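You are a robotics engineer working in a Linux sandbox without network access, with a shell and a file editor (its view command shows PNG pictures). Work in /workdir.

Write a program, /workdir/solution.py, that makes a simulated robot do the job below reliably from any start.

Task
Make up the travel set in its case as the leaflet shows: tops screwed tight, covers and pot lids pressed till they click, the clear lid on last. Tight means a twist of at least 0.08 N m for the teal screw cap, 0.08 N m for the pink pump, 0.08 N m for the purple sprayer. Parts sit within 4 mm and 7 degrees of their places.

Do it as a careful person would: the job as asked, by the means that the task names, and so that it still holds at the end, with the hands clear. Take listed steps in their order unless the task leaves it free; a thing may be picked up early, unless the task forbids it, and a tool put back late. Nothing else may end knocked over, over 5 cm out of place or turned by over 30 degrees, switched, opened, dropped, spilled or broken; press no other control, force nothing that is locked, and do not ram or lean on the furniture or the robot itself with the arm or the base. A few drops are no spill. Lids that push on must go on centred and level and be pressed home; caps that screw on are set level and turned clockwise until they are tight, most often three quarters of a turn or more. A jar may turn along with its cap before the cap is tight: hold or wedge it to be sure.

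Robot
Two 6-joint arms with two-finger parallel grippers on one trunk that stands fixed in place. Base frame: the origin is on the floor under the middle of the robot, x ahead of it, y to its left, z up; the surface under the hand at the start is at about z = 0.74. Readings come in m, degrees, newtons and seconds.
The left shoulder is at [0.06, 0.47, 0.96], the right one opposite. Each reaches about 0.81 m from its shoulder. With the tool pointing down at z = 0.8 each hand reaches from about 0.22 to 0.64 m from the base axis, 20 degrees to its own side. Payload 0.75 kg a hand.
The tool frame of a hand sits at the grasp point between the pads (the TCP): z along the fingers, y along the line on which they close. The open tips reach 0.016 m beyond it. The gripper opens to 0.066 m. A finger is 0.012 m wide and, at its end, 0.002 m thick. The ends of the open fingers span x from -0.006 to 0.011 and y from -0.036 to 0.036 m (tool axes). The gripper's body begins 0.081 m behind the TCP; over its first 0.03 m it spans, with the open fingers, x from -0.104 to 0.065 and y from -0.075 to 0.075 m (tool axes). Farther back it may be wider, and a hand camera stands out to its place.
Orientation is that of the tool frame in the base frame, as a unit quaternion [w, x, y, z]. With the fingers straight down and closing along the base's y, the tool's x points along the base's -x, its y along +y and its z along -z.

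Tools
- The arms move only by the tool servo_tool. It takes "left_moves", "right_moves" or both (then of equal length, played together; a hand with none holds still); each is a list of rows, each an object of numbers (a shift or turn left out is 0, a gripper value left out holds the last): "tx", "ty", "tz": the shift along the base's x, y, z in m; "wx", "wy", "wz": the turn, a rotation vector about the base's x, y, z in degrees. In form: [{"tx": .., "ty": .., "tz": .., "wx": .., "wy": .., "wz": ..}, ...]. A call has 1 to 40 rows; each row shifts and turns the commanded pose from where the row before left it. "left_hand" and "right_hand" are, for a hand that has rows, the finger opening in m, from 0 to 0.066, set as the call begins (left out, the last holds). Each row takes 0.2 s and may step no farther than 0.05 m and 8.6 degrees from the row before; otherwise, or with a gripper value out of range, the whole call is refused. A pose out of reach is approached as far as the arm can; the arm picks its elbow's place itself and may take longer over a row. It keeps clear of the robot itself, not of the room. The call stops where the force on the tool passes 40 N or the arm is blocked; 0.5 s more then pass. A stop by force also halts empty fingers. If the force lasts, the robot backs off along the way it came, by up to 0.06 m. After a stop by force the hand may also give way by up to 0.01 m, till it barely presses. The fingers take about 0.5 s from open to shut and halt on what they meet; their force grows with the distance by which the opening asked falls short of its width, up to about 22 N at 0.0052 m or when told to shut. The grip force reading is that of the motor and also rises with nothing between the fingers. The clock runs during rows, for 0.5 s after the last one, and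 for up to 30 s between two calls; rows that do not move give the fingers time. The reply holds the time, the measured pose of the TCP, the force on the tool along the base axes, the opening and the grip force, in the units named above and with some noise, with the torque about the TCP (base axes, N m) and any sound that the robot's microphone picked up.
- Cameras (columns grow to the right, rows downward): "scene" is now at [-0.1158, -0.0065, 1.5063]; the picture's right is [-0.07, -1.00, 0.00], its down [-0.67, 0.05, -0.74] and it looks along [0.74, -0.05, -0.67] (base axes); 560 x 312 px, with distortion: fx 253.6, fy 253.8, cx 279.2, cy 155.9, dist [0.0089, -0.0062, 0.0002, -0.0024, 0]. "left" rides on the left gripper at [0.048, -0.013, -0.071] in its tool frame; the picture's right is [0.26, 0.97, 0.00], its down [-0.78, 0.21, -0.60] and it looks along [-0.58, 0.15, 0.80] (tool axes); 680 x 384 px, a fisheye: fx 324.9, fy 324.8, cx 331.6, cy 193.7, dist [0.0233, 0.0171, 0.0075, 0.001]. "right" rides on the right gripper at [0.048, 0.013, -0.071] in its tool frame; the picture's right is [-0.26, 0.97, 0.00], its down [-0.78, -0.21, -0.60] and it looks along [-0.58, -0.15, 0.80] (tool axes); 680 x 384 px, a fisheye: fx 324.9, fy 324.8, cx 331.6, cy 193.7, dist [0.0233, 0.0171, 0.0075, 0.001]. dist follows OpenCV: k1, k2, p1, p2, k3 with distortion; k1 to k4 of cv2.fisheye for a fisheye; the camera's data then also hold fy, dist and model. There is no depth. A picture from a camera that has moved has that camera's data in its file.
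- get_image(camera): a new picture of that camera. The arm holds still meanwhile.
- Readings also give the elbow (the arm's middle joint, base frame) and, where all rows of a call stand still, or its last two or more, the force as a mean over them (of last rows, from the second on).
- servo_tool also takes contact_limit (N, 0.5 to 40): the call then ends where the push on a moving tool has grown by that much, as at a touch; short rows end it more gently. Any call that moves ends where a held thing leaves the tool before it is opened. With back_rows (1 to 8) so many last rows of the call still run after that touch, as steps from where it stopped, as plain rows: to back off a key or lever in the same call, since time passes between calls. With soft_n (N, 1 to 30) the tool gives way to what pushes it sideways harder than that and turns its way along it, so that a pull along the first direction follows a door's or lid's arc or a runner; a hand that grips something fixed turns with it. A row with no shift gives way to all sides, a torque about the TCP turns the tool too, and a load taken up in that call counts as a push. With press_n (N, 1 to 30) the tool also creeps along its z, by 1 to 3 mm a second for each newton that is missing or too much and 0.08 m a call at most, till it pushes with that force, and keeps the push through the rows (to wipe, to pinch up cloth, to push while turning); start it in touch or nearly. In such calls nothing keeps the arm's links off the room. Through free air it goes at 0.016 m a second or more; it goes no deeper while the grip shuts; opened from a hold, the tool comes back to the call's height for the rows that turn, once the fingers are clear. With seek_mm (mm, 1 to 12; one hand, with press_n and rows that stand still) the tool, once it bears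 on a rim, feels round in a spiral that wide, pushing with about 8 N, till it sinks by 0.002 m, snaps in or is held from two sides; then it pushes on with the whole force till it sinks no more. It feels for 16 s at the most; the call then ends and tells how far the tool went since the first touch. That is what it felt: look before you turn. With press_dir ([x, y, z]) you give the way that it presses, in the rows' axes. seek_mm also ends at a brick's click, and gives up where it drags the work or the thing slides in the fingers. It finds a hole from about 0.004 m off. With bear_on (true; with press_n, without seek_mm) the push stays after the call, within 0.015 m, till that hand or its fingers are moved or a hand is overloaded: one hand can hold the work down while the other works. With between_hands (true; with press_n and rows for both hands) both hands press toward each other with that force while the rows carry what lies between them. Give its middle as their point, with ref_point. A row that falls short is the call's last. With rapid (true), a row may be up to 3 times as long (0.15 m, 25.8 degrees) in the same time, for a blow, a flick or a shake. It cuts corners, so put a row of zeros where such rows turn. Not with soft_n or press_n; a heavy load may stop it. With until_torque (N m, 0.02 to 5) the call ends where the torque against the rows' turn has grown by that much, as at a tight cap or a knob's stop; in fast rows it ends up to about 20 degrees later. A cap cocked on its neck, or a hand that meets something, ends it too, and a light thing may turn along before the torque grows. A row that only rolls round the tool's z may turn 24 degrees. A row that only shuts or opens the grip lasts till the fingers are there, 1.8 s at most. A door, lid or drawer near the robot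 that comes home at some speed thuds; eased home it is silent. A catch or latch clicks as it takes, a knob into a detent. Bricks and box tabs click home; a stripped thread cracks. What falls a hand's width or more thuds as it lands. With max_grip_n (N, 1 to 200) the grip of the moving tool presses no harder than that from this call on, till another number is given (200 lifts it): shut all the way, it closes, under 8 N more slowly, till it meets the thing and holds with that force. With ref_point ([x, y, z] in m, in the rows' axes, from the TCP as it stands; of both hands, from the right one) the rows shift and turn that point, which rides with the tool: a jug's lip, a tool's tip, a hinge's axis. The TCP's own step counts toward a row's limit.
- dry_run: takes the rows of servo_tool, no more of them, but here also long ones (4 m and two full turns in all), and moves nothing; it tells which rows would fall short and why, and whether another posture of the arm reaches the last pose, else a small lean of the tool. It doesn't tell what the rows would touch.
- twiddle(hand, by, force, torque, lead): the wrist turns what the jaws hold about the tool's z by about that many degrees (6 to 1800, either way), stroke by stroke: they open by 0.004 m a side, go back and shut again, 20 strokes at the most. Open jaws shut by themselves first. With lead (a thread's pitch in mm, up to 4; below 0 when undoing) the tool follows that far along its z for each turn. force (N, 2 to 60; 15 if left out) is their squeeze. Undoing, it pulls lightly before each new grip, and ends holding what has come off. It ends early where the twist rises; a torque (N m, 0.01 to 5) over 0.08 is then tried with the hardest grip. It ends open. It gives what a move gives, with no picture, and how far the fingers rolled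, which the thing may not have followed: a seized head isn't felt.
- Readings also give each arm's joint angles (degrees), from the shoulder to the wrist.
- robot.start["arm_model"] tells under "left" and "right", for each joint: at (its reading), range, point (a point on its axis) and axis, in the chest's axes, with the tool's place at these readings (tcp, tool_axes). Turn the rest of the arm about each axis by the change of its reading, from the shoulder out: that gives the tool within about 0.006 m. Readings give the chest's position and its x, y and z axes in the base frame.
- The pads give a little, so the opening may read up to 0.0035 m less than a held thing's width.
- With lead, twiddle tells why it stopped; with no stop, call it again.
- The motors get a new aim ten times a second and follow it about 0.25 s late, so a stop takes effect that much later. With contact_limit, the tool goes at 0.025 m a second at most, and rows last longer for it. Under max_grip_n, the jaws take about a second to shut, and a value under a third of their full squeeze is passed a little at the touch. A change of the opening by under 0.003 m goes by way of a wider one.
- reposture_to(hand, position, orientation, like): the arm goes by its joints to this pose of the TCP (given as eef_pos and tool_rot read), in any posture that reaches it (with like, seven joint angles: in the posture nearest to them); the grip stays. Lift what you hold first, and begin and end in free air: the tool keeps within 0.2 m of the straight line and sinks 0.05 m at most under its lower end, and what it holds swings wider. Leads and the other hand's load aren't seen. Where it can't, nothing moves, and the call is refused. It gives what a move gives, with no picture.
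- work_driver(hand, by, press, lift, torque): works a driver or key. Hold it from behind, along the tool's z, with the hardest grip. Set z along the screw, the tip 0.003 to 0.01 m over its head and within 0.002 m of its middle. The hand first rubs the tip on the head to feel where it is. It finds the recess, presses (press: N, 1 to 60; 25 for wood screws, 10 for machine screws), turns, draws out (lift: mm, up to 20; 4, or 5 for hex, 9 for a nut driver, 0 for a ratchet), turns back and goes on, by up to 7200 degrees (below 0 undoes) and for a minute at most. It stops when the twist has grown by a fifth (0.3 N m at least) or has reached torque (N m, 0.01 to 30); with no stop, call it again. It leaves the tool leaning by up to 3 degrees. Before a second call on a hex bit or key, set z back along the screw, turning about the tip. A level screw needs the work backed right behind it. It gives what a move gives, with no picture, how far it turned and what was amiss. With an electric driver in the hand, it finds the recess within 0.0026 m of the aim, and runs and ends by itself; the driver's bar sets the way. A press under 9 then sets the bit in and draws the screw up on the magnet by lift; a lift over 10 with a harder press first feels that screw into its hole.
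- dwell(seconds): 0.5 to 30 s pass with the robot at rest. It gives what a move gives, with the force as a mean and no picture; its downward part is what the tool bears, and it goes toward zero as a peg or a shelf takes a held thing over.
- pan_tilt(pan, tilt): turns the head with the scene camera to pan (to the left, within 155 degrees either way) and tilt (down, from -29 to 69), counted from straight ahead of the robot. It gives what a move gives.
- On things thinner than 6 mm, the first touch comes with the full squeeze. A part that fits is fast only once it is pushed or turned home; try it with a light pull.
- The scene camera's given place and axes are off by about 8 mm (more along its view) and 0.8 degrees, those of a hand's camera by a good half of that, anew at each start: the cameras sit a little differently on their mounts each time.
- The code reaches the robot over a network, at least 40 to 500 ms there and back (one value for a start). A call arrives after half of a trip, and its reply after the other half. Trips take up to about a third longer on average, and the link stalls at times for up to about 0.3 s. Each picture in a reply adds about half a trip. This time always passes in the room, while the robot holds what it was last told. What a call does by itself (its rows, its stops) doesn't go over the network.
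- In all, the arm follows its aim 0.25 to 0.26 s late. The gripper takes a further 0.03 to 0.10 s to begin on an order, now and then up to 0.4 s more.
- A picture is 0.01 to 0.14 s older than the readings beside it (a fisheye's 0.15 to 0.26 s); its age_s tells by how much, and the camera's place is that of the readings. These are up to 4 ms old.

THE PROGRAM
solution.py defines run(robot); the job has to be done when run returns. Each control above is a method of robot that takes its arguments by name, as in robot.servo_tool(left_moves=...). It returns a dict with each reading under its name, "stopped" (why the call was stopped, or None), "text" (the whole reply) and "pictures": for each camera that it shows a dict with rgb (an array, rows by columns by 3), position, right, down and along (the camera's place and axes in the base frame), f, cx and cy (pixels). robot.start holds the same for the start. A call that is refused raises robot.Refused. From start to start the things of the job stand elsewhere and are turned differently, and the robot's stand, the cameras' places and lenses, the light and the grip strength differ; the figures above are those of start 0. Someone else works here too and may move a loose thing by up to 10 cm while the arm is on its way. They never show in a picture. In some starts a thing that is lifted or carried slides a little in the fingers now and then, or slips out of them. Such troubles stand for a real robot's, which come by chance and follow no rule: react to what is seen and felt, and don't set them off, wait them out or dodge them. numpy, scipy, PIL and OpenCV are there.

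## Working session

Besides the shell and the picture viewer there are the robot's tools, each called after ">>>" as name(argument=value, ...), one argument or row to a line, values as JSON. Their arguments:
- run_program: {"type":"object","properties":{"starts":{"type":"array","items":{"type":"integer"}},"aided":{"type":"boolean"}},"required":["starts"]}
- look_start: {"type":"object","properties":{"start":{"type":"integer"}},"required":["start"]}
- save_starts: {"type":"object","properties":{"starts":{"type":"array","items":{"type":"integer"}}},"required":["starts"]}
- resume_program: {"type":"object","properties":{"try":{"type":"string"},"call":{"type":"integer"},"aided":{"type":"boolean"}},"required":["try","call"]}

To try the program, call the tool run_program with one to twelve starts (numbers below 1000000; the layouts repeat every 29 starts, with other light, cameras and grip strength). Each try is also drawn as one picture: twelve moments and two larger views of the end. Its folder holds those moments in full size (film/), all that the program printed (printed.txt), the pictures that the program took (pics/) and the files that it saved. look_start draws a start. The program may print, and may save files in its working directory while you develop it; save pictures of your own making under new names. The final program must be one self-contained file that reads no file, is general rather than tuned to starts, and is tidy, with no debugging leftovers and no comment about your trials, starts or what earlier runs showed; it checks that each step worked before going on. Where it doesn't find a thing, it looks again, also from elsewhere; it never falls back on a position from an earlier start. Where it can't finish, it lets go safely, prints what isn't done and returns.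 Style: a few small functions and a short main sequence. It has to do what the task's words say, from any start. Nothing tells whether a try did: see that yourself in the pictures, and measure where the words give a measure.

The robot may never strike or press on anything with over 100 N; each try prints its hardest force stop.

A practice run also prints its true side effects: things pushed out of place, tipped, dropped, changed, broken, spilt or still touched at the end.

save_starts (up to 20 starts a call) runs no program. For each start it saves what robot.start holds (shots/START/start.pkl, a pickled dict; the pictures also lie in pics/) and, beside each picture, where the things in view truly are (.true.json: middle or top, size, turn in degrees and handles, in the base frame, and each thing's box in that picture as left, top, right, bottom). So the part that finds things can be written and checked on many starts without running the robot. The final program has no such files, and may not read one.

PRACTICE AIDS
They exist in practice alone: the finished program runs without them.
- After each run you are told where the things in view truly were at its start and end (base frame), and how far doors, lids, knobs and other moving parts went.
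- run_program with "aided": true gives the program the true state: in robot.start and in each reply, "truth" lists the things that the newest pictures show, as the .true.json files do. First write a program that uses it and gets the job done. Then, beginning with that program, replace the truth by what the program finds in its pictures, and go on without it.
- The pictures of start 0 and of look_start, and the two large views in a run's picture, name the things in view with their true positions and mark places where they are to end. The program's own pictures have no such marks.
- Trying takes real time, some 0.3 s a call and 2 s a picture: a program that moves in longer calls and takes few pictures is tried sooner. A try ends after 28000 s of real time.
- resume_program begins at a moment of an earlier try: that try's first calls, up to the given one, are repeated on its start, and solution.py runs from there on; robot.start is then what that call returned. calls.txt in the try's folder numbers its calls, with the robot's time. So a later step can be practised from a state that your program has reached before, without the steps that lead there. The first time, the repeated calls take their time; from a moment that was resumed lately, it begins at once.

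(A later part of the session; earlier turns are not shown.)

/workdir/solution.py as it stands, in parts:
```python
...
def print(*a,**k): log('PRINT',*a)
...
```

```bash
cd /workdir && dev/L 051_start95 1095 1135 200; echo ----; dev/L 051_start88 1270 1330 200; echo ----; dev/L 051_start98 1310 1400 200
```

```text
1098 approach pink cover R17 a-70 l20>70 c12
1107 refit #124 [-0.1 -0.1 0 0 0 -0.1] 0.96/108 ERR [0.4 0.2 -0.2] t90/90
1110 refit #125 [0 0.1 0 0 0 -0.3] 1.00/112 ERR [0.5 0.4 -0.2] t90/90
1113 !! right hand out of reach, approached as far as the arm can: row 2 (row 2: the arm would meet the robot's body; short by 0.006 m and 0.0 degrees)
1113 recover 
1116 PRINT A setback with the pink cover: the hand has met something.
1116 == pink cover call 619
1116 find_case_again 
1120 search 
1120 look_round [278.5 -10.3 752.8]
1133 take_stock cpu 99
1133 approach pink cover L17 a90 l0>0 c18 @358,234,t90
----
1271 refit #166 [-0.1 -0.2 0.1 -0.1 0 -0.1] 0.96/573 ERR [2 -0.9 -1] t3/3
1286 check_hold #167 [-0.6 -0.3 -1.4 0.1 -0.4 0.1] 0.98/324 w13.7 ERR [0.1 -0.6 -1.1] t1/1
1286 sight_seat [0 0 0 0 0 0] 0.47/63
1296 sink False [1.3 -1.7 111.9 -0.4 -0.6 -0.4]
1296 path 0.2,0.3,0.5 -1.0,0.3,0.5 -1.2,-0.4,1.1 -1.4,-0.3,1.3 -1.1,-0.4,1.4 -0.4,-0.1,1.1 0.5,0.8,0.7 1.8,0.3,0.8 1.3,-1.7,1.9
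1298 check_hold #168 [0 0 0 0 0 0] 0.98/318 w13.7 ERR [0.4 -0.6 -1.2] t0/0
1298 sight_seat [0 0 0 0 0 0] 0.45/50
1309 sink False [1.7 -3.3 108 -1.2 -0.7 -0.2]
1309 path -1.0,0.3,3.4 0.4,0.8,0.4 0.2,0.9,-1.2 -0.5,1.6,-4.2 -0.6,1.8,-4.4 -0.3,0.9,-4.0 -0.1,0.8,-4.0 -0.0,0.8,-4.1 -0.0,0.8,-4.1 1.7,-3.3,-2.0
1311 check_hold #169 [0 0 0 0 0 0] 0.98/325 w13.7 ERR [0.3 -0.1 -0.7] t0/0
1311 sight_seat [0 0 0 0 0 0] 0.46/63
----
1312 check_hold #139 [-0.7 -0.3 0.9 0 0.5 -0] 0.96/108 w37.8 ERR [1.7 1.8 0.2] t0/0
1312 sight_seat [-0.4 0.3 0 0.1 0.1 -0.1] 0.97/176
1314 check_hold #140 [-0.1 -0.1 0.3 -0.1 0.2 0] 0.99/112 w37.8 ERR [2.4 1.8 -0.1] t0/0
1314 sight_seat [-0.6 0.1 0.2 0.1 0.1 -0] 0.90/171
1331 sink False [0.4 0.3 12.2 0.2 0.2 0.3]
1331 path 0.3,-0.1,2.9 0.0,-0.2,1.3 0.3,-0.3,-0.1 0.2,0.2,-0.6 0.4,0.5,-1.1 0.7,1.0,-1.4 0.9,1.1,-1.7 0.9,0.9,-1.7 0.3,0.3,-1.7 0.3,0.1,-1.7 0.4,0.3,-1.8
1336 check_hold #141 [-0.1 -0.1 0.3 0 0.4 -0] 0.96/109 w37.8 ERR [1.5 1.6 -1.1] t0/1
1336 sight_seat [-0.9 -0.3 0 0.1 0 0] 0.98/184
1338 check_hold #142 [0 0 0 -0.1 0 0.1] 0.99/112 w37.8 ERR [1.2 0.9 -0.3] t0/1
1338 sight_seat [-0.9 -0.5 0 0 0.1 -0] 0.91/170
1362 sink False [0.9 0.4 12.3 0.5 1.4 0.1]
1362 path 1.0,1.5,6.4 1.4,1.2,3.7 0.6,-1.3,-0.4 0.4,-1.2,-0.5 0.6,-1.2,-0.5 0.7,-0.8,-0.5 1.2,-1.1,-0.5 0.8,0.4,-1.1 0.9,0.5,-1.1 0.9,0.3,-1.2 1.1,0.3,-1.2 1.2,0.9,-1.6 1.0,0.3,-1.5 1.1,0.3,-1.4 1.1,0
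1366 check_hold #143 [0 0 0.1 0 0.2 0] 0.97/110 w37.8 ERR [1.5 1.6 -0.5] t0/1
1366 sight_seat [-1.2 -0.8 -0.1 0.1 0 0] 0.97/182
1369 check_hold #144 [0.1 0 -0.1 -0.1 0 0.1] 0.96/109 w37.8 ERR [1.7 1.1 -0.9] t0/1
1369 sight_seat [-1.5 -0.9 -0.1 0 0.1 -0] 0.91/170
1387 sink False [1.1 0.2 13.8 1 0.2 0]
1387 path -0.5,-1.6,0.7 0.7,-0.9,1.7 1.1,-0.9,1.1 -0.1,-0.8,0.1 -0.1,0.5,0.4 0.5,0.6,0.1 0.7,0.6,-0.1 0.8,0.7,0.0 0.9,0.0,-0.0 0.9,0.0,-0.2 1.0,-0.1,-0.3 1.0,0.0,-0.3 1.1,0.2,-0.2
1391 check_hold #145 [0.4 0 0 0 0.1 0] 0.99/110 w37.0 ERR [1.5 1.8 -0.5] t0/2
1391 sight_seat [-1.3 -0.7 0.1 0.1 0.1 0] 0.97/182
1393 check_hold #146 [0 0.1 -0.2 -0.1 -0.2 0.1] 0.98/108 w37.0 ERR [1.9 1.4 -0.9] t0/2
1393 sight_seat [-1.4 -0.8 0 0 0.1 0] 0.91/171
```

```bash
cd /workdir && sed -i 's/\btrials\b/candidates/g' src/*.py && cat src/*.py > solution.py && python -c "import runpy,os;os.chdir('/tmp');m=runpy.run_path('/workdir/solution.py');print(m['run'])" && grep -c candidates solution.py && mkdir -p dev/backup && cp solution.py dev/backup/clean_a.py
```

```text
<function run at 0x7f69b416d440>
15
```

>>> run_program(
  starts=[203,204,205,206,207,208,209,210,211,212,213,214],
  aided=false,
)

```text
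start 203: the program ran to its end; ended at 1530 s after 1059 calls; force stops 0; side effects: none; picture: runs/052_start203/film.png
truly, at the start (base frame, m): teal travel bottle middle [0.463, 0.438, 0.79], turned -80.0 degrees; pink travel bottle middle [0.629, 0.371, 0.79], turned 167.0 degrees; purple travel bottle middle [0.366, 0.158, 0.79], turned 123.0 degrees; yellow travel pot middle [0.434, 0.204, 0.768], turned 174.0 degrees; green travel pot middle [0.432, 0.115, 0.768], turned 75.0 degrees; clear case lid middle [0.586, 0.262, 0.816], turned -177.0 degrees; teal screw cap middle [0.45, -0.252, 0.757], turned 24.0 degrees; pink pump middle [0.424, -0.205, 0.76], turned 66.0 degrees; purple sprayer middle [0.419, -0.029, 0.76], turned 45.0 degrees; pink pump cover middle [0.518, -0.069, 0.762], turned -24.0 degrees; purple sprayer cover middle [0.376, -0.214, 0.762], turned 103.0 degrees; yellow pot lid middle [0.513, -0.252, 0.756], turned -134.0 degrees; green pot lid middle [0.646, -0.121, 0.756], turned -42.0 degrees; travel case middle [0.545, 0.068, 0.764], turned -90.0 degrees; brown felt board middle [0.505, 0.068, 0.771], turned -90.0 degrees
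truly, at the end (base frame, m): teal travel bottle middle [0.569, 0.126, 0.796], turned -92.0 degrees; pink travel bottle middle [0.569, 0.07, 0.796], turned -92.0 degrees; purple travel bottle middle [0.568, 0.013, 0.796], turned -90.0 degrees; yellow travel pot middle [0.514, 0.102, 0.786], turned -165.0 degrees; green travel pot middle [0.513, 0.038, 0.786], turned 71.0 degrees; clear case lid middle [0.541, 0.071, 0.832], turned 89.0 degrees; teal screw cap middle [0.569, 0.126, 0.832], turned -98.0 degrees; pink pump middle [0.569, 0.07, 0.82], turned 121.0 degrees; purple sprayer middle [0.568, 0.013, 0.82], turned 109.0 degrees; pink pump cover middle [0.569, 0.07, 0.855], turned -28.0 degrees; purple sprayer cover middle [0.568, 0.013, 0.855], turned 44.0 degrees; yellow pot lid middle [0.514, 0.102, 0.805], turned -142.0 degrees; green pot lid middle [0.513, 0.038, 0.805], turned -18.0 degrees
The travel set is made up.

start 204: the program ran to its end; ended at 1409 s after 935 calls; force stops 0; side effects: none; picture: runs/052_start204/film.png
truly, at the start (base frame, m): teal travel bottle middle [0.312, 0.193, 0.79], turned -43.0 degrees; pink travel bottle middle [0.332, 0.396, 0.79], turned -72.0 degrees; purple travel bottle middle [0.694, 0.281, 0.757], turned 7.0 degrees; yellow travel pot middle [0.378, -0.203, 0.768], turned 96.0 degrees; green travel pot middle [0.327, 0.273, 0.768], turned -18.0 degrees; clear case lid middle [0.447, 0.435, 0.814], turned -101.0 degrees; teal screw cap middle [0.318, 0.126, 0.757], turned 96.0 degrees; pink pump middle [0.653, -0.12, 0.752], turned 36.0 degrees; purple sprayer middle [0.642, -0.219, 0.758], turned -155.0 degrees; purple sprayer cover middle [0.438, -0.109, 0.762], turned -176.0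 degrees; yellow pot lid middle [0.344, 0.03, 0.756], turned 173.0 degrees; green pot lid middle [0.455, -0.378, 0.752], turned -100.0 degrees; travel case middle [0.495, 0.018, 0.764], turned -90.0 degrees; brown felt board middle [0.455, 0.018, 0.771], turned -90.0 degrees
truly, at the end (base frame, m): teal travel bottle middle [0.524, 0.074, 0.796], turned -93.0 degrees; pink travel bottle middle [0.523, 0.018, 0.796], turned -92.0 degrees; purple travel bottle middle [0.522, -0.038, 0.796], turned -93.0 degrees; yellow travel pot middle [0.468, 0.051, 0.786], turned 28.0 degrees; green travel pot middle [0.467, -0.012, 0.786], turned -50.0 degrees; clear case lid middle [0.495, 0.019, 0.832], turned 89.0 degrees; teal screw cap middle [0.524, 0.074, 0.832], turned 35.0 degrees; pink pump middle [0.523, 0.018, 0.82], turned -123.0 degrees; purple sprayer middle [0.522, -0.038, 0.82], turned 27.0 degrees; pink pump cover middle [0.523, 0.018, 0.855], turned 84.0 degrees; purple sprayer cover middle [0.522, -0.038, 0.855], turned 139.0 degrees; yellow pot lid middle [0.468, 0.051, 0.805], turned -159.0 degrees; green pot lid middle [0.467, -0.012, 0.805], turned 23.0 degrees
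truly, parts that move: pedal bin lid turns from 0 (shut) to 94 (open) degrees: -0 at the start, -0 to -0 on the way, -0 at the end
The travel set is made up.

start 205: the program ran to its end; ended at 1315 s after 899 calls; force stops 0; side effects: none; picture: runs/052_start205/film.png
truly, at the start (base frame, m): teal travel bottle middle [0.512, 0.153, 0.79], turned 135.0 degrees; pink travel bottle middle [0.304, 0.386, 0.79], turned -89.0 degrees; purple travel bottle middle [0.316, 0.163, 0.79], turned 141.0 degrees; yellow travel pot middle [0.33, -0.02, 0.768], turned 93.0 degrees; green travel pot middle [0.366, -0.077, 0.768], turned -171.0 degrees; clear case lid middle [0.481, 0.287, 0.816], turned 177.0 degrees; teal screw cap middle [0.306, 0.105, 0.757], turned -178.0 degrees; pink pump middle [0.397, -0.003, 0.76], turned -10.0 degrees; purple sprayer middle [0.411, -0.347, 0.76], turned -137.0 degrees; pink pump cover middle [0.576, -0.179, 0.762], turned 35.0 degrees; purple sprayer cover middle [0.379, -0.188, 0.762], turned -110.0 degrees; yellow pot lid middle [0.635, -0.261, 0.748], turned -56.0 degrees; green pot lid middle [0.331, -0.337, 0.756], turned 97.0 degrees; travel case middle [0.495, 0.018, 0.764], turned -90.0 degrees; brown felt board middle [0.455, 0.018, 0.771], turned -90.0 degrees
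truly, at the end (base frame, m): teal travel bottle middle [0.524, 0.074, 0.796], turned -93.0 degrees; pink travel bottle middle [0.523, 0.018, 0.796], turned -92.0 degrees; purple travel bottle middle [0.523, -0.037, 0.796], turned -92.0 degrees; yellow travel pot middle [0.468, 0.052, 0.786], turned 112.0 degrees; green travel pot middle [0.467, -0.012, 0.786], turned -180.0 degrees; clear case lid middle [0.496, 0.018, 0.832], turned 88.0 degrees; teal screw cap middle [0.524, 0.074, 0.832], turned -126.0 degrees; pink pump middle [0.523, 0.018, 0.82], turned 178.0 degrees; purple sprayer middle [0.523, -0.037, 0.82], turned -177.0 degrees; pink pump cover middle [0.523, 0.018, 0.855], turned 134.0 degrees; purple sprayer cover middle [0.523, -0.037, 0.855], turned -180.0 degrees; yellow pot lid middle [0.468, 0.052, 0.805], turned -109.0 degrees; green pot lid middle [0.467, -0.012, 0.805], turned 24.0 degrees
truly, parts that move: pedal bin lid turns from 0 (shut) to 94 (open) degrees: -0 at the start, -0 to -0 on the way, -0 at the end
A setback with the yellow pot: the yellow pot is not where it was.
The travel set is made up.

start 206: the program ran to its end; ended at 1357 s after 903 calls; force stops 0; side effects: none; picture: runs/052_start206/film.png
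truly, at the start (base frame, m): teal travel bottle middle [0.413, 0.334, 0.79], turned -165.0 degrees; pink travel bottle middle [0.471, 0.388, 0.79], turned -118.0 degrees; purple travel bottle middle [0.493, 0.146, 0.79], turned 79.0 degrees; yellow travel pot middle [0.517, -0.131, 0.768], turned -139.0 degrees; green travel pot middle [0.368, -0.068, 0.768], turned 177.0 degrees; clear case lid middle [0.585, 0.338, 0.814], turned 92.0 degrees; teal screw cap middle [0.434, 0.151, 0.757], turned 130.0 degrees; pink pump middle [0.383, -0.294, 0.76], turned 8.0 degrees; purple sprayer middle [0.305, -0.298, 0.76], turned 179.0 degrees; pink pump cover middle [0.338, 0.033, 0.762], turned 109.0 degrees; purple sprayer cover middle [0.324, -0.141, 0.762], turned -94.0 degrees; yellow pot lid middle [0.372, -0.22, 0.756], turned -95.0 degrees; green pot lid middle [0.377, 0.149, 0.756], turned 35.0 degrees; brown felt board middle [0.455, 0.018, 0.771], turned -90.0 degrees; travel case middle [0.495, 0.018, 0.764], turned -90.0 degrees
truly, at the end (base frame, m): teal travel bottle middle [0.523, 0.073, 0.796], turned -92.0 degrees; pink travel bottle middle [0.522, 0.016, 0.796], turned -93.0 degrees; purple travel bottle middle [0.52, -0.039, 0.796], turned -92.0 degrees; yellow travel pot middle [0.467, 0.049, 0.786], turned 179.0 degrees; green travel pot middle [0.466, -0.015, 0.786], turned -133.0 degrees; clear case lid middle [0.495, 0.017, 0.832], turned 89.0 degrees; teal screw cap middle [0.523, 0.073, 0.832], turned -160.0 degrees; pink pump middle [0.522, 0.016, 0.82], turned 163.0 degrees; purple sprayer middle [0.52, -0.039, 0.82], turned -180.0 degrees; pink pump cover middle [0.522, 0.016, 0.855], turned 68.0 degrees; purple sprayer cover middle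 [0.52, -0.039, 0.855], turned -150.0 degrees; yellow pot lid middle [0.467, 0.049, 0.805], turned -144.0 degrees; green pot lid middle [0.466, -0.015, 0.805], turned 106.0 degrees
The travel set is made up.

start 207: the program ran to its end; ended at 1497 s after 941 calls; force stops 0; side effects: none; picture: runs/052_start207/film.png
truly, at the start (base frame, m): teal travel bottle middle [0.419, 0.263, 0.79], turned 172.0 degrees; pink travel bottle middle [0.327, 0.484, 0.79], turned -179.0 degrees; purple travel bottle middle [0.336, 0.557, 0.782], turned -143.0 degrees; yellow travel pot middle [0.351, -0.068, 0.768], turned -37.0 degrees; green travel pot middle [0.383, 0.006, 0.768], turned -109.0 degrees; clear case lid middle [0.514, 0.426, 0.816], turned 68.0 degrees; teal screw cap middle [0.382, 0.077, 0.757], turned 46.0 degrees; pink pump middle [0.548, -0.328, 0.753], turned 30.0 degrees; purple sprayer middle [0.322, -0.263, 0.761], turned -21.0 degrees; pink pump cover middle [0.411, -0.1, 0.762], turned -105.0 degrees; purple sprayer cover middle [0.32, -0.208, 0.762], turned 21.0 degrees; yellow pot lid middle [0.512, -0.194, 0.756], turned -16.0 degrees; green pot lid middle [0.521, -0.26, 0.756], turned 27.0 degrees; travel case middle [0.495, 0.118, 0.764], turned -90.0 degrees; brown felt board middle [0.455, 0.118, 0.771], turned -90.0 degrees
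truly, at the end (base frame, m): teal travel bottle middle [0.523, 0.173, 0.796], turned -92.0 degrees; pink travel bottle middle [0.524, 0.117, 0.796], turned -91.0 degrees; purple travel bottle middle [0.524, 0.061, 0.796], turned -91.0 degrees; yellow travel pot middle [0.466, 0.148, 0.786], turned -19.0 degrees; green travel pot middle [0.469, 0.084, 0.786], turned -99.0 degrees; clear case lid middle [0.497, 0.116, 0.832], turned -89.0 degrees; teal screw cap middle [0.523, 0.173, 0.832], turned 61.0 degrees; pink pump middle [0.524, 0.117, 0.82], turned 94.0 degrees; purple sprayer middle [0.524, 0.061, 0.82], turned 17.0 degrees; pink pump cover middle [0.524, 0.117, 0.855], turned -136.0 degrees; purple sprayer cover middle [0.524, 0.061, 0.855], turned -47.0 degrees; yellow pot lid middle [0.466, 0.148, 0.805], turned 88.0 degrees; green pot lid middle [0.469, 0.084, 0.805], turned -62.0 degrees
truly, parts that move: pedal bin lid turns from 0 (shut) to 94 (open) degrees: -0 at the start, -0 to -0 on the way, -0 at the end
A setback with the purple sprayer: the purple sprayer is not where it was.
The travel set is made up.

start 208: the program ran to its end; ended at 1428 s after 881 calls; force stops 0; side effects: none; picture: runs/052_start208/film.png
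truly, at the start (base frame, m): teal travel bottle middle [0.531, 0.146, 0.79], turned -91.0 degrees; pink travel bottle middle [0.311, 0.336, 0.79], turned 175.0 degrees; purple travel bottle middle [0.358, 0.433, 0.782], turned 7.0 degrees; yellow travel pot middle [0.572, 0.226, 0.768], turned 162.0 degrees; green travel pot middle [0.393, 0.295, 0.768], turned -72.0 degrees; clear case lid middle [0.521, 0.372, 0.816], turned -69.0 degrees; teal screw cap middle [0.399, -0.032, 0.757], turned 151.0 degrees; pink pump middle [0.328, -0.118, 0.76], turned 130.0 degrees; purple sprayer middle [0.596, -0.044, 0.76], turned 40.0 degrees; pink pump cover middle [0.31, -0.281, 0.762], turned 171.0 degrees; purple sprayer cover middle [0.434, -0.238, 0.762], turned 13.0 degrees; yellow pot lid middle [0.554, -0.354, 0.756], turned -85.0 degrees; green pot lid middle [0.309, -0.051, 0.756], turned 63.0 degrees; travel case middle [0.495, 0.018, 0.764], turned -90.0 degrees; brown felt board middle [0.455, 0.018, 0.771], turned -90.0 degrees
truly, at the end (base frame, m): teal travel bottle middle [0.521, 0.074, 0.796], turned -92.0 degrees; pink travel bottle middle [0.521, 0.018, 0.796], turned -92.0 degrees; purple travel bottle middle [0.522, -0.038, 0.796], turned -91.0 degrees; yellow travel pot middle [0.465, 0.05, 0.786], turned 72.0 degrees; green travel pot middle [0.465, -0.013, 0.786], turned -104.0 degrees; clear case lid middle [0.494, 0.019, 0.832], turned -90.0 degrees; teal screw cap middle [0.521, 0.074, 0.832], turned 136.0 degrees; pink pump middle [0.521, 0.018, 0.82], turned -177.0 degrees; purple sprayer middle [0.522, -0.038, 0.82], turned 61.0 degrees; pink pump cover middle [0.521, 0.018, 0.855], turned 118.0 degrees; purple sprayer cover middle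 [0.522, -0.038, 0.855], turned 79.0 degrees; yellow pot lid middle [0.465, 0.05, 0.805], turned -100.0 degrees; green pot lid middle [0.465, -0.013, 0.805], turned -42.0 degrees
truly, parts that move: pedal bin lid turns from 0 (shut) to 94 (open) degrees: -0 at the start, -0 to -0 on the way, -0 at the end
The travel set is made up.

start 209: the program ran to its end; ended at 1462 s after 959 calls; force stops 0; side effects: none; picture: runs/052_start209/film.png
truly, at the start (base frame, m): teal travel bottle middle [0.31, 0.252, 0.79], turned 29.0 degrees; pink travel bottle middle [0.356, 0.521, 0.757], turned 18.0 degrees; purple travel bottle middle [0.308, 0.18, 0.79], turned -39.0 degrees; yellow travel pot middle [0.313, -0.071, 0.768], turned -142.0 degrees; green travel pot middle [0.412, 0.254, 0.768], turned -165.0 degrees; clear case lid middle [0.536, 0.415, 0.816], turned 65.0 degrees; pink pump middle [0.481, -0.357, 0.753], turned -144.0 degrees; purple sprayer middle [0.615, 0.067, 0.758], turned -3.0 degrees; pink pump cover middle [0.464, -0.085, 0.762], turned 81.0 degrees; purple sprayer cover middle [0.35, -0.333, 0.754], turned 111.0 degrees; yellow pot lid middle [0.556, -0.308, 0.756], turned -177.0 degrees; green pot lid middle [0.6, -0.116, 0.756], turned 109.0 degrees; travel case middle [0.495, 0.068, 0.764], turned -90.0 degrees; brown felt board middle [0.455, 0.068, 0.771], turned -90.0 degrees
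truly, at the end (base frame, m): teal travel bottle middle [0.522, 0.125, 0.796], turned -92.0 degrees; pink travel bottle middle [0.522, 0.069, 0.796], turned -91.0 degrees; purple travel bottle middle [0.522, 0.013, 0.796], turned -91.0 degrees; yellow travel pot middle [0.466, 0.101, 0.786], turned -97.0 degrees; green travel pot middle [0.465, 0.037, 0.786], turned 43.0 degrees; clear case lid middle [0.495, 0.069, 0.832], turned -91.0 degrees; teal screw cap middle [0.522, 0.125, 0.832], turned 44.0 degrees; pink pump middle [0.522, 0.069, 0.82], turned 8.0 degrees; purple sprayer middle [0.522, 0.013, 0.82], turned -147.0 degrees; pink pump cover middle [0.522, 0.069, 0.855], turned 61.0 degrees; purple sprayer cover middle [0.522, 0.013, 0.855], turned -150.0 degrees; yellow pot lid middle [0.466, 0.101, 0.805], turned 35.0 degrees; green pot lid middle [0.465, 0.037, 0.805], turned -140.0 degrees
truly, parts that move: pedal bin lid turns from 0 (shut) to 94 (open) degrees: -0 at the start, -0 to -0 on the way, -0 at the end
A setback with the teal screw cap: the teal screw cap is not where it was.
A setback with the purple sprayer: the purple sprayer is not where it was.
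The travel set is made up.

start 210: the program ran to its end; ended at 1461 s after 1039 calls; force stops 0; side effects: none; picture: runs/052_start210/film.png
truly, at the start (base frame, m): teal travel bottle middle [0.426, 0.298, 0.79], turned 117.0 degrees; pink travel bottle middle [0.404, 0.437, 0.79], turned 14.0 degrees; purple travel bottle middle [0.351, 0.156, 0.79], turned -45.0 degrees; yellow travel pot middle [0.384, 0.231, 0.768], turned -95.0 degrees; green travel pot middle [0.343, -0.004, 0.768], turned 150.0 degrees; clear case lid middle [0.58, 0.492, 0.816], turned -150.0 degrees; teal screw cap middle [0.627, -0.092, 0.749], turned -127.0 degrees; pink pump middle [0.603, -0.183, 0.76], turned -19.0 degrees; purple sprayer middle [0.36, 0.084, 0.76], turned -22.0 degrees; pink pump cover middle [0.499, 0.024, 0.762], turned -37.0 degrees; purple sprayer cover middle [0.395, -0.076, 0.762], turned 144.0 degrees; yellow pot lid middle [0.449, -0.247, 0.748], turned 157.0 degrees; green pot lid middle [0.418, -0.174, 0.756], turned 46.0 degrees; travel case middle [0.495, 0.168, 0.764], turned -90.0 degrees; brown felt board middle [0.455, 0.168, 0.771], turned -90.0 degrees; travel set leaflet middle [0.753, 0.158, 0.873], turned -90.0 degrees
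truly, at the end (base frame, m): teal travel bottle middle [0.524, 0.222, 0.796], turned -92.0 degrees; pink travel bottle middle [0.523, 0.167, 0.796], turned -92.0 degrees; purple travel bottle middle [0.523, 0.11, 0.796], turned -92.0 degrees; yellow travel pot middle [0.468, 0.198, 0.786], turned -78.0 degrees; green travel pot middle [0.467, 0.134, 0.786], turned 135.0 degrees; clear case lid middle [0.497, 0.166, 0.832], turned 90.0 degrees; teal screw cap middle [0.524, 0.222, 0.832], turned 3.0 degrees; pink pump middle [0.523, 0.167, 0.82], turned -14.0 degrees; purple sprayer middle [0.523, 0.11, 0.82], turned 121.0 degrees; pink pump cover middle [0.523, 0.167, 0.855], turned -94.0 degrees; purple sprayer cover middle [0.523, 0.11, 0.855], turned -162.0 degrees; yellow pot lid middle [0.468, 0.198, 0.805], turned -89.0 degrees; green pot lid middle [0.467, 0.134, 0.805], turned -35.0 degrees; travel case middle [0.496, 0.167, 0.764], turned -90.0 degrees
A setback with the yellow pot lid: the yellow pot lid is not where it was.
The travel set is made up.

start 211: the program ran to its end; ended at 1549 s after 987 calls; force stops 0; side effects: none; picture: runs/052_start211/film.png
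truly, at the start (base frame, m): teal travel bottle middle [0.408, 0.312, 0.79], turned 11.0 degrees; pink travel bottle middle [0.363, 0.03, 0.79], turned 101.0 degrees; purple travel bottle middle [0.5, 0.454, 0.757], turned -102.0 degrees; yellow travel pot middle [0.594, 0.148, 0.768], turned -91.0 degrees; green travel pot middle [0.311, -0.101, 0.768], turned 1.0 degrees; clear case lid middle [0.525, 0.273, 0.816], turned -90.0 degrees; teal screw cap middle [0.507, -0.193, 0.757], turned 161.0 degrees; pink pump middle [0.635, -0.034, 0.753], turned -160.0 degrees; purple sprayer middle [0.388, -0.168, 0.76], turned 29.0 degrees; pink pump cover middle [0.275, -0.012, 0.753], turned -87.0 degrees; purple sprayer cover middle [0.332, -0.308, 0.762], turned -49.0 degrees; yellow pot lid middle [0.505, -0.264, 0.756], turned -132.0 degrees; green pot lid middle [0.614, -0.183, 0.755], turned -76.0 degrees; brown felt board middle [0.455, 0.018, 0.771], turned -90.0 degrees; travel case middle [0.495, 0.018, 0.764], turned -90.0 degrees
truly, at the end (base frame, m): teal travel bottle middle [0.522, 0.074, 0.796], turned -93.0 degrees; pink travel bottle middle [0.521, 0.017, 0.796], turned -94.0 degrees; purple travel bottle middle [0.519, -0.039, 0.796], turned -93.0 degrees; yellow travel pot middle [0.466, 0.051, 0.786], turned 30.0 degrees; green travel pot middle [0.464, -0.012, 0.786], turned 69.0 degrees; clear case lid middle [0.494, 0.019, 0.832], turned -92.0 degrees; teal screw cap middle [0.522, 0.074, 0.832], turned -128.0 degrees; pink pump middle [0.521, 0.017, 0.82], turned -37.0 degrees; purple sprayer middle [0.519, -0.039, 0.82], turned 88.0 degrees; pink pump cover middle [0.521, 0.017, 0.855], turned 75.0 degrees; purple sprayer cover middle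 [0.519, -0.039, 0.855], turned 36.0 degrees; yellow pot lid middle [0.466, 0.051, 0.805], turned -73.0 degrees; green pot lid middle [0.464, -0.012, 0.805], turned -91.0 degrees
A setback with the purple bottle: the purple bottle is not where it was.
A setback with the pink cover: the hand has met something.
The travel set is made up.

start 212: the program ran to its end; ended at 1496 s after 1045 calls; force stops 0; side effects: none; picture: runs/052_start212/film.png
truly, at the start (base frame, m): teal travel bottle middle [0.347, 0.284, 0.79], turned 19.0 degrees; pink travel bottle middle [0.308, 0.474, 0.79], turned 58.0 degrees; purple travel bottle middle [0.308, 0.536, 0.782], turned 2.0 degrees; yellow travel pot middle [0.332, 0.165, 0.768], turned 95.0 degrees; green travel pot middle [0.316, 0.016, 0.768], turned 175.0 degrees; clear case lid middle [0.515, 0.456, 0.816], turned 63.0 degrees; teal screw cap middle [0.431, -0.122, 0.757], turned 17.0 degrees; purple sprayer middle [0.471, -0.184, 0.76], turned 165.0 degrees; pink pump cover middle [0.504, -0.286, 0.753], turned 5.0 degrees; purple sprayer cover middle [0.446, -0.001, 0.762], turned -177.0 degrees; yellow pot lid middle [0.588, -0.056, 0.756], turned -9.0 degrees; green pot lid middle [0.58, -0.252, 0.756], turned 154.0 degrees; travel case middle [0.495, 0.118, 0.764], turned -90.0 degrees; brown felt board middle [0.455, 0.118, 0.771], turned -90.0 degrees
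truly, at the end (base frame, m): teal travel bottle middle [0.524, 0.175, 0.796], turned -90.0 degrees; pink travel bottle middle [0.525, 0.119, 0.796], turned -90.0 degrees; purple travel bottle middle [0.526, 0.063, 0.796], turned -91.0 degrees; green travel pot middle [0.47, 0.087, 0.786], turned 127.0 degrees; clear case lid middle [0.498, 0.118, 0.832], turned 90.0 degrees; teal screw cap middle [0.524, 0.175, 0.832], turned -39.0 degrees; pink pump middle [0.525, 0.119, 0.82], turned 108.0 degrees; purple sprayer middle [0.526, 0.063, 0.82], turned 111.0 degrees; pink pump cover middle [0.525, 0.119, 0.855], turned 139.0 degrees; purple sprayer cover middle [0.526, 0.063, 0.855], turned -118.0 degrees; yellow pot lid middle [0.469, 0.15, 0.805], turned -21.0 degrees; green pot lid middle [0.47, 0.087, 0.805], turned 175.0 degrees
truly, parts that move: pedal bin lid turns from 0 (shut) to 94 (open) degrees: -0 at the start, -0 to -0 on the way, -0 at the end
A setback with the yellow pot: the yellow pot is not where it was.
The travel set is made up.

start 213: the program ran to its end; ended at 1408 s after 965 calls; force stops 0; side effects: none; picture: runs/052_start213/film.png
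truly, at the start (base frame, m): teal travel bottle middle [0.431, 0.17, 0.79], turned -78.0 degrees; pink travel bottle middle [0.355, 0.482, 0.782], turned -14.0 degrees; purple travel bottle middle [0.443, 0.223, 0.79], turned -175.0 degrees; yellow travel pot middle [0.541, 0.155, 0.768], turned 136.0 degrees; green travel pot middle [0.305, -0.129, 0.768], turned 0.0 degrees; clear case lid middle [0.511, 0.404, 0.816], turned 77.0 degrees; teal screw cap middle [0.444, -0.402, 0.749], turned -9.0 degrees; pink pump middle [0.605, 0.006, 0.76], turned -168.0 degrees; purple sprayer middle [0.452, -0.189, 0.76], turned -27.0 degrees; pink pump cover middle [0.639, -0.144, 0.753], turned 99.0 degrees; purple sprayer cover middle [0.552, -0.15, 0.762], turned 161.0 degrees; yellow pot lid middle [0.502, -0.308, 0.756], turned 38.0 degrees; green pot lid middle [0.581, -0.371, 0.754], turned 121.0 degrees; travel case middle [0.495, 0.018, 0.764], turned -90.0 degrees; brown felt board middle [0.455, 0.018, 0.771], turned -90.0 degrees
truly, at the end (base frame, m): teal travel bottle middle [0.523, 0.075, 0.796], turned -92.0 degrees; pink travel bottle middle [0.523, 0.02, 0.796], turned -91.0 degrees; purple travel bottle middle [0.523, -0.037, 0.796], turned -91.0 degrees; yellow travel pot middle [0.467, 0.052, 0.786], turned 142.0 degrees; green travel pot middle [0.467, -0.013, 0.786], turned 48.0 degrees; clear case lid middle [0.496, 0.019, 0.832], turned -90.0 degrees; teal screw cap middle [0.523, 0.075, 0.832], turned 128.0 degrees; pink pump middle [0.523, 0.02, 0.82], turned -118.0 degrees; purple sprayer middle [0.523, -0.037, 0.82], turned 180.0 degrees; pink pump cover middle [0.523, 0.02, 0.855], turned 31.0 degrees; purple sprayer cover middle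 [0.523, -0.037, 0.855], turned -157.0 degrees; yellow pot lid middle [0.467, 0.052, 0.805], turned 135.0 degrees; green pot lid middle [0.467, -0.013, 0.805], turned -123.0 degrees
truly, parts that move: pedal bin lid turns from 0 (shut) to 94 (open) degrees: -0 at the start, -0 to -0 on the way, -0 at the end
A setback with the pink pump: stopped in row 12 (left hand): the held thing left the tool; the commanded pose is now the measured one.
The travel set is made up.

start 214: the program ran to its end; ended at 1478 s after 953 calls; force stops 0; side effects: none; picture: runs/052_start214/film.png
truly, at the start (base frame, m): teal travel bottle middle [0.385, 0.193, 0.79], turned -99.0 degrees; pink travel bottle middle [0.316, 0.37, 0.79], turned -103.0 degrees; purple travel bottle middle [0.427, 0.597, 0.782], turned -117.0 degrees; yellow travel pot middle [0.534, -0.028, 0.768], turned -75.0 degrees; green travel pot middle [0.499, -0.093, 0.768], turned 34.0 degrees; clear case lid middle [0.501, 0.366, 0.816], turned -34.0 degrees; teal screw cap middle [0.36, 0.031, 0.757], turned 113.0 degrees; pink pump middle [0.43, -0.056, 0.76], turned -24.0 degrees; purple sprayer middle [0.443, -0.124, 0.76], turned 109.0 degrees; pink pump cover middle [0.335, -0.032, 0.762], turned -74.0 degrees; purple sprayer cover middle [0.317, -0.243, 0.762], turned -164.0 degrees; yellow pot lid middle [0.724, -0.202, 0.748], turned -5.0 degrees; green pot lid middle [0.473, -0.224, 0.756], turned 173.0 degrees; travel case middle [0.495, 0.118, 0.764], turned -90.0 degrees; brown felt board middle [0.455, 0.118, 0.771], turned -90.0 degrees
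truly, at the end (base frame, m): teal travel bottle middle [0.521, 0.172, 0.796], turned -93.0 degrees; pink travel bottle middle [0.52, 0.115, 0.796], turned -92.0 degrees; purple travel bottle middle [0.518, 0.06, 0.796], turned -91.0 degrees; green travel pot middle [0.462, 0.085, 0.786], turned 109.0 degrees; clear case lid middle [0.491, 0.116, 0.832], turned 89.0 degrees; teal screw cap middle [0.521, 0.172, 0.832], turned -80.0 degrees; pink pump middle [0.52, 0.115, 0.82], turned 121.0 degrees; purple sprayer middle [0.518, 0.06, 0.82], turned 118.0 degrees; pink pump cover middle [0.52, 0.115, 0.855], turned 65.0 degrees; purple sprayer cover middle [0.518, 0.06, 0.855], turned -70.0 degrees; yellow pot lid middle [0.465, 0.148, 0.805], turned 109.0 degrees; green pot lid middle [0.462, 0.085, 0.805], turned -116.0 degrees
truly, parts that move: pedal bin lid turns from 0 (shut) to 94 (open) degrees: -0 at the start, -0 to -0 on the way, -0 at the end
A setback with the pink cover: stopped in row 10 (left hand): the held thing left the tool; the commanded pose is now the measured one.
The travel set is made up.
```

```bash
cd /workdir && tail -n 20 runs/052_*/printed.txt
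```

```text
==> runs/052_start203/printed.txt <==
The travel set is made up.

==> runs/052_start204/printed.txt <==
The travel set is made up.

==> runs/052_start205/printed.txt <==
A setback with the yellow pot: the yellow pot is not where it was.
The travel set is made up.

==> runs/052_start206/printed.txt <==
The travel set is made up.

==> runs/052_start207/printed.txt <==
A setback with the purple sprayer: the purple sprayer is not where it was.
The travel set is made up.

==> runs/052_start208/printed.txt <==
The travel set is made up.

==> runs/052_start209/printed.txt <==
A setback with the teal screw cap: the teal screw cap is not where it was.
A setback with the purple sprayer: the purple sprayer is not where it was.
The travel set is made up.

==> runs/052_start210/printed.txt <==
A setback with the yellow pot lid: the yellow pot lid is not where it was.
The travel set is made up.

==> runs/052_start211/printed.txt <==
A setback with the purple bottle: the purple bottle is not where it was.
A setback with the pink cover: the hand has met something.
The travel set is made up.

==> runs/052_start212/printed.txt <==
A setback with the yellow pot: the yellow pot is not where it was.
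The travel set is made up.

==> runs/052_start213/printed.txt <==
A setback with the pink pump: stopped in row 12 (left hand): the held thing left the tool; the commanded pose is now the measured one.
The travel set is made up.

==> runs/052_start214/printed.txt <==
A setback with the pink cover: stopped in row 10 (left hand): the held thing left the tool; the commanded pose is now the measured one.
The travel set is made up.
```

View /workdir/runs/052_start214/film.png

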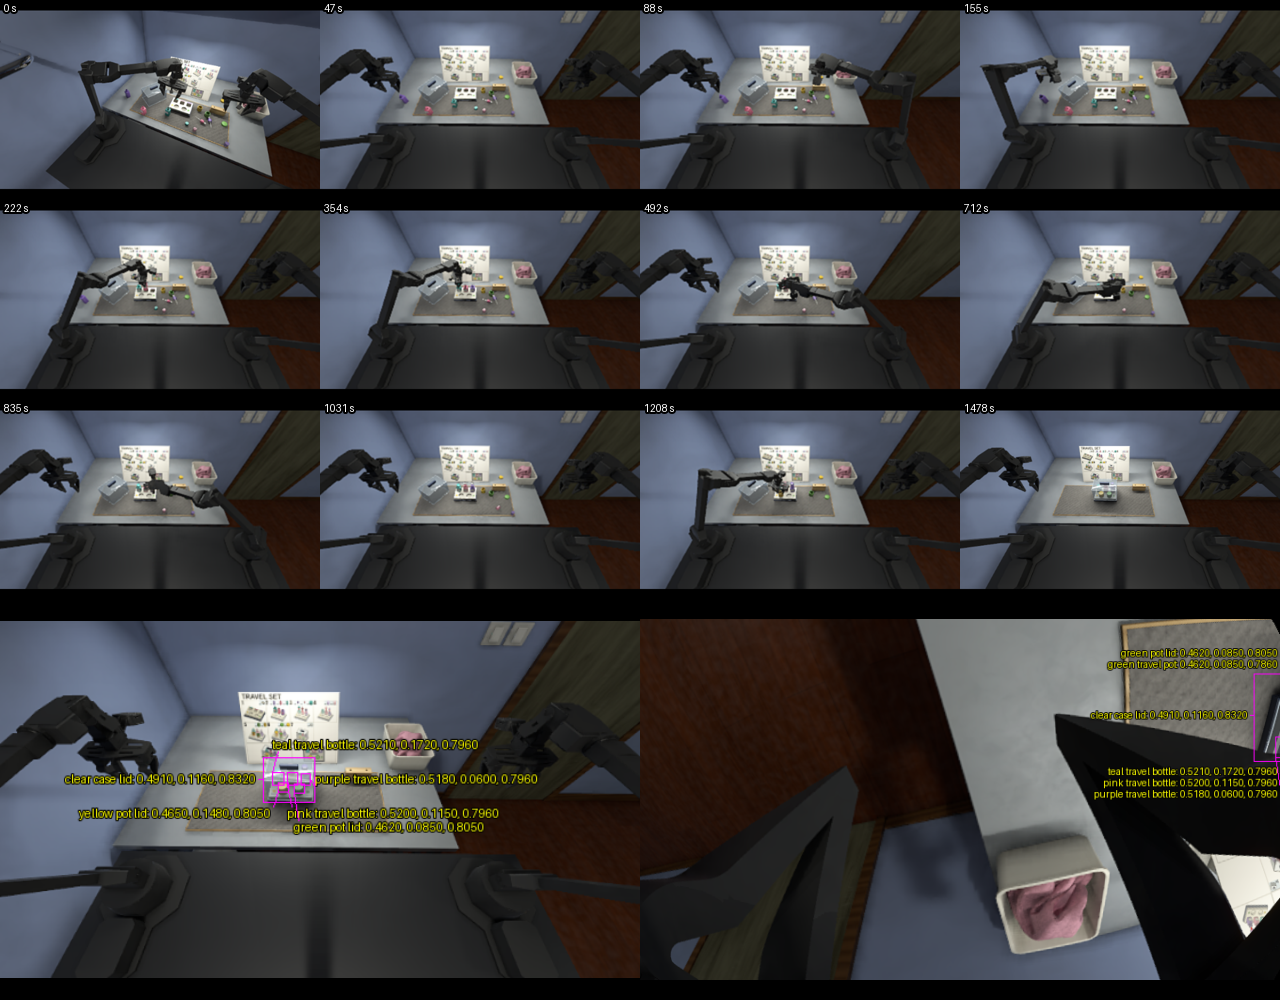

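```bash
cd /workdir && ls runs/052_start214 runs/052_start214/film && ls runs/052_start214/pics | wc -l && tail -30 runs/052_start214/calls.txt | cut -c1-260 && grep -c "" runs/052_start214/calls.txt && grep -i -E "torque|heard|snap|click" runs/052_start214/calls.txt | tail -20 | cut -c1-260
```

```text
runs/052_start214:
calls.txt
film
film.png
pics
printed.txt
solution.py

runs/052_start214/film:
00_0s.png
01_47s.png
02_88s.png
03_155s.png
04_222s.png
05_354s.png
06_492s.png
07_712s.png
08_835s.png
09_1031s.png
10_1208s.png
11_1478s.png
364
924 1447.6 s servo_tool
925 1448.8 s servo_tool
926 1449.9 s servo_tool
927 1451.0 s servo_tool
928 1451.9 s servo_tool
929 1452.1 s get_image
930 1453.2 s servo_tool
931 1454.3 s servo_tool
932 1455.5 s servo_tool
933 1456.6 s servo_tool
934 1457.5 s servo_tool
935 1458.4 s servo_tool
936 1459.3 s servo_tool
937 1460.2 s servo_tool
938 1461.1 s servo_tool
939 1462.0 s servo_tool
940 1462.9 s servo_tool
941 1463.8 s servo_tool
942 1464.8 s servo_tool
943 1465.6 s servo_tool
944 1466.6 s servo_tool
945 1467.5 s servo_tool
946 1468.6 s servo_tool
947 1469.6 s servo_tool
948 1470.5 s servo_tool
949 1471.5 s servo_tool
950 1472.8 s servo_tool
951 1474.6 s servo_tool
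952 1474.9 s get_image
953 1478.2 s servo_tool
953
```

```bash
cd /workdir && cat > dev/last.py <<'E'
import sys,glob,re,cv2,numpy as np
run=sys.argv[1]; back=int(sys.argv[2]) if len(sys.argv)>2 else 1
ims=[]
for d in sorted(glob.glob(f'runs/{run}_start*')):
    ps=sorted(glob.glob(d+'/pics/*.png'),key=lambda p:int(re.findall(r'/(\d+)_[a-z]+\.png',p)[0]))
    im=cv2.imread(ps[-back]); im=cv2.resize(im,(560,316),interpolation=cv2.INTER_AREA)
    cv2.putText(im,d.split('start')[1],(5,22),0,0.8,(0,255,255),2); ims.append(im)
while len(ims)%3: ims.append(ims[0]*0)
cv2.imwrite('v/last.png',np.vstack([np.hstack(ims[i:i+3]) for i in range(0,len(ims),3)]))
E
python dev/last.py 052 5
```

```text
(no output)
```

View /workdir/v/last.png

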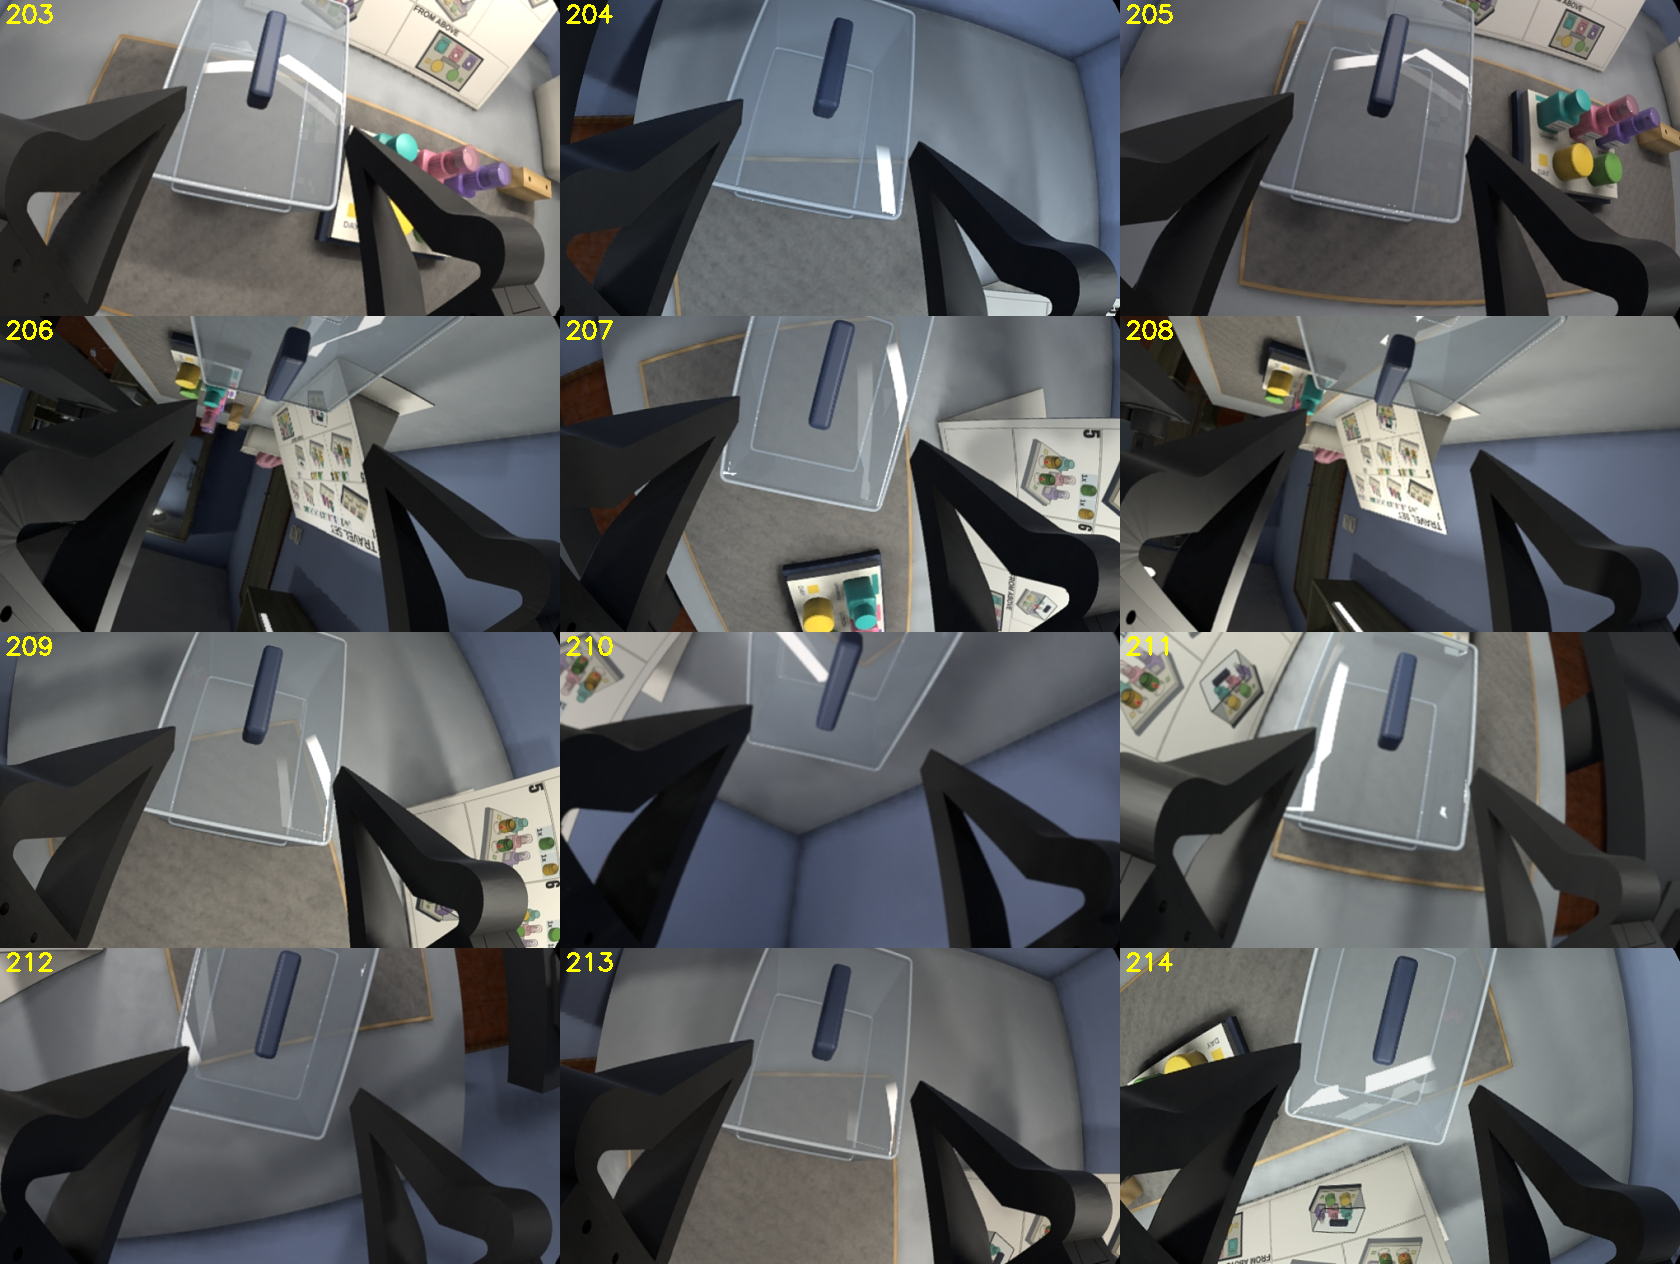

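```bash
cd /workdir && python dev/last.py 052 6
```

```text
(no output)
```

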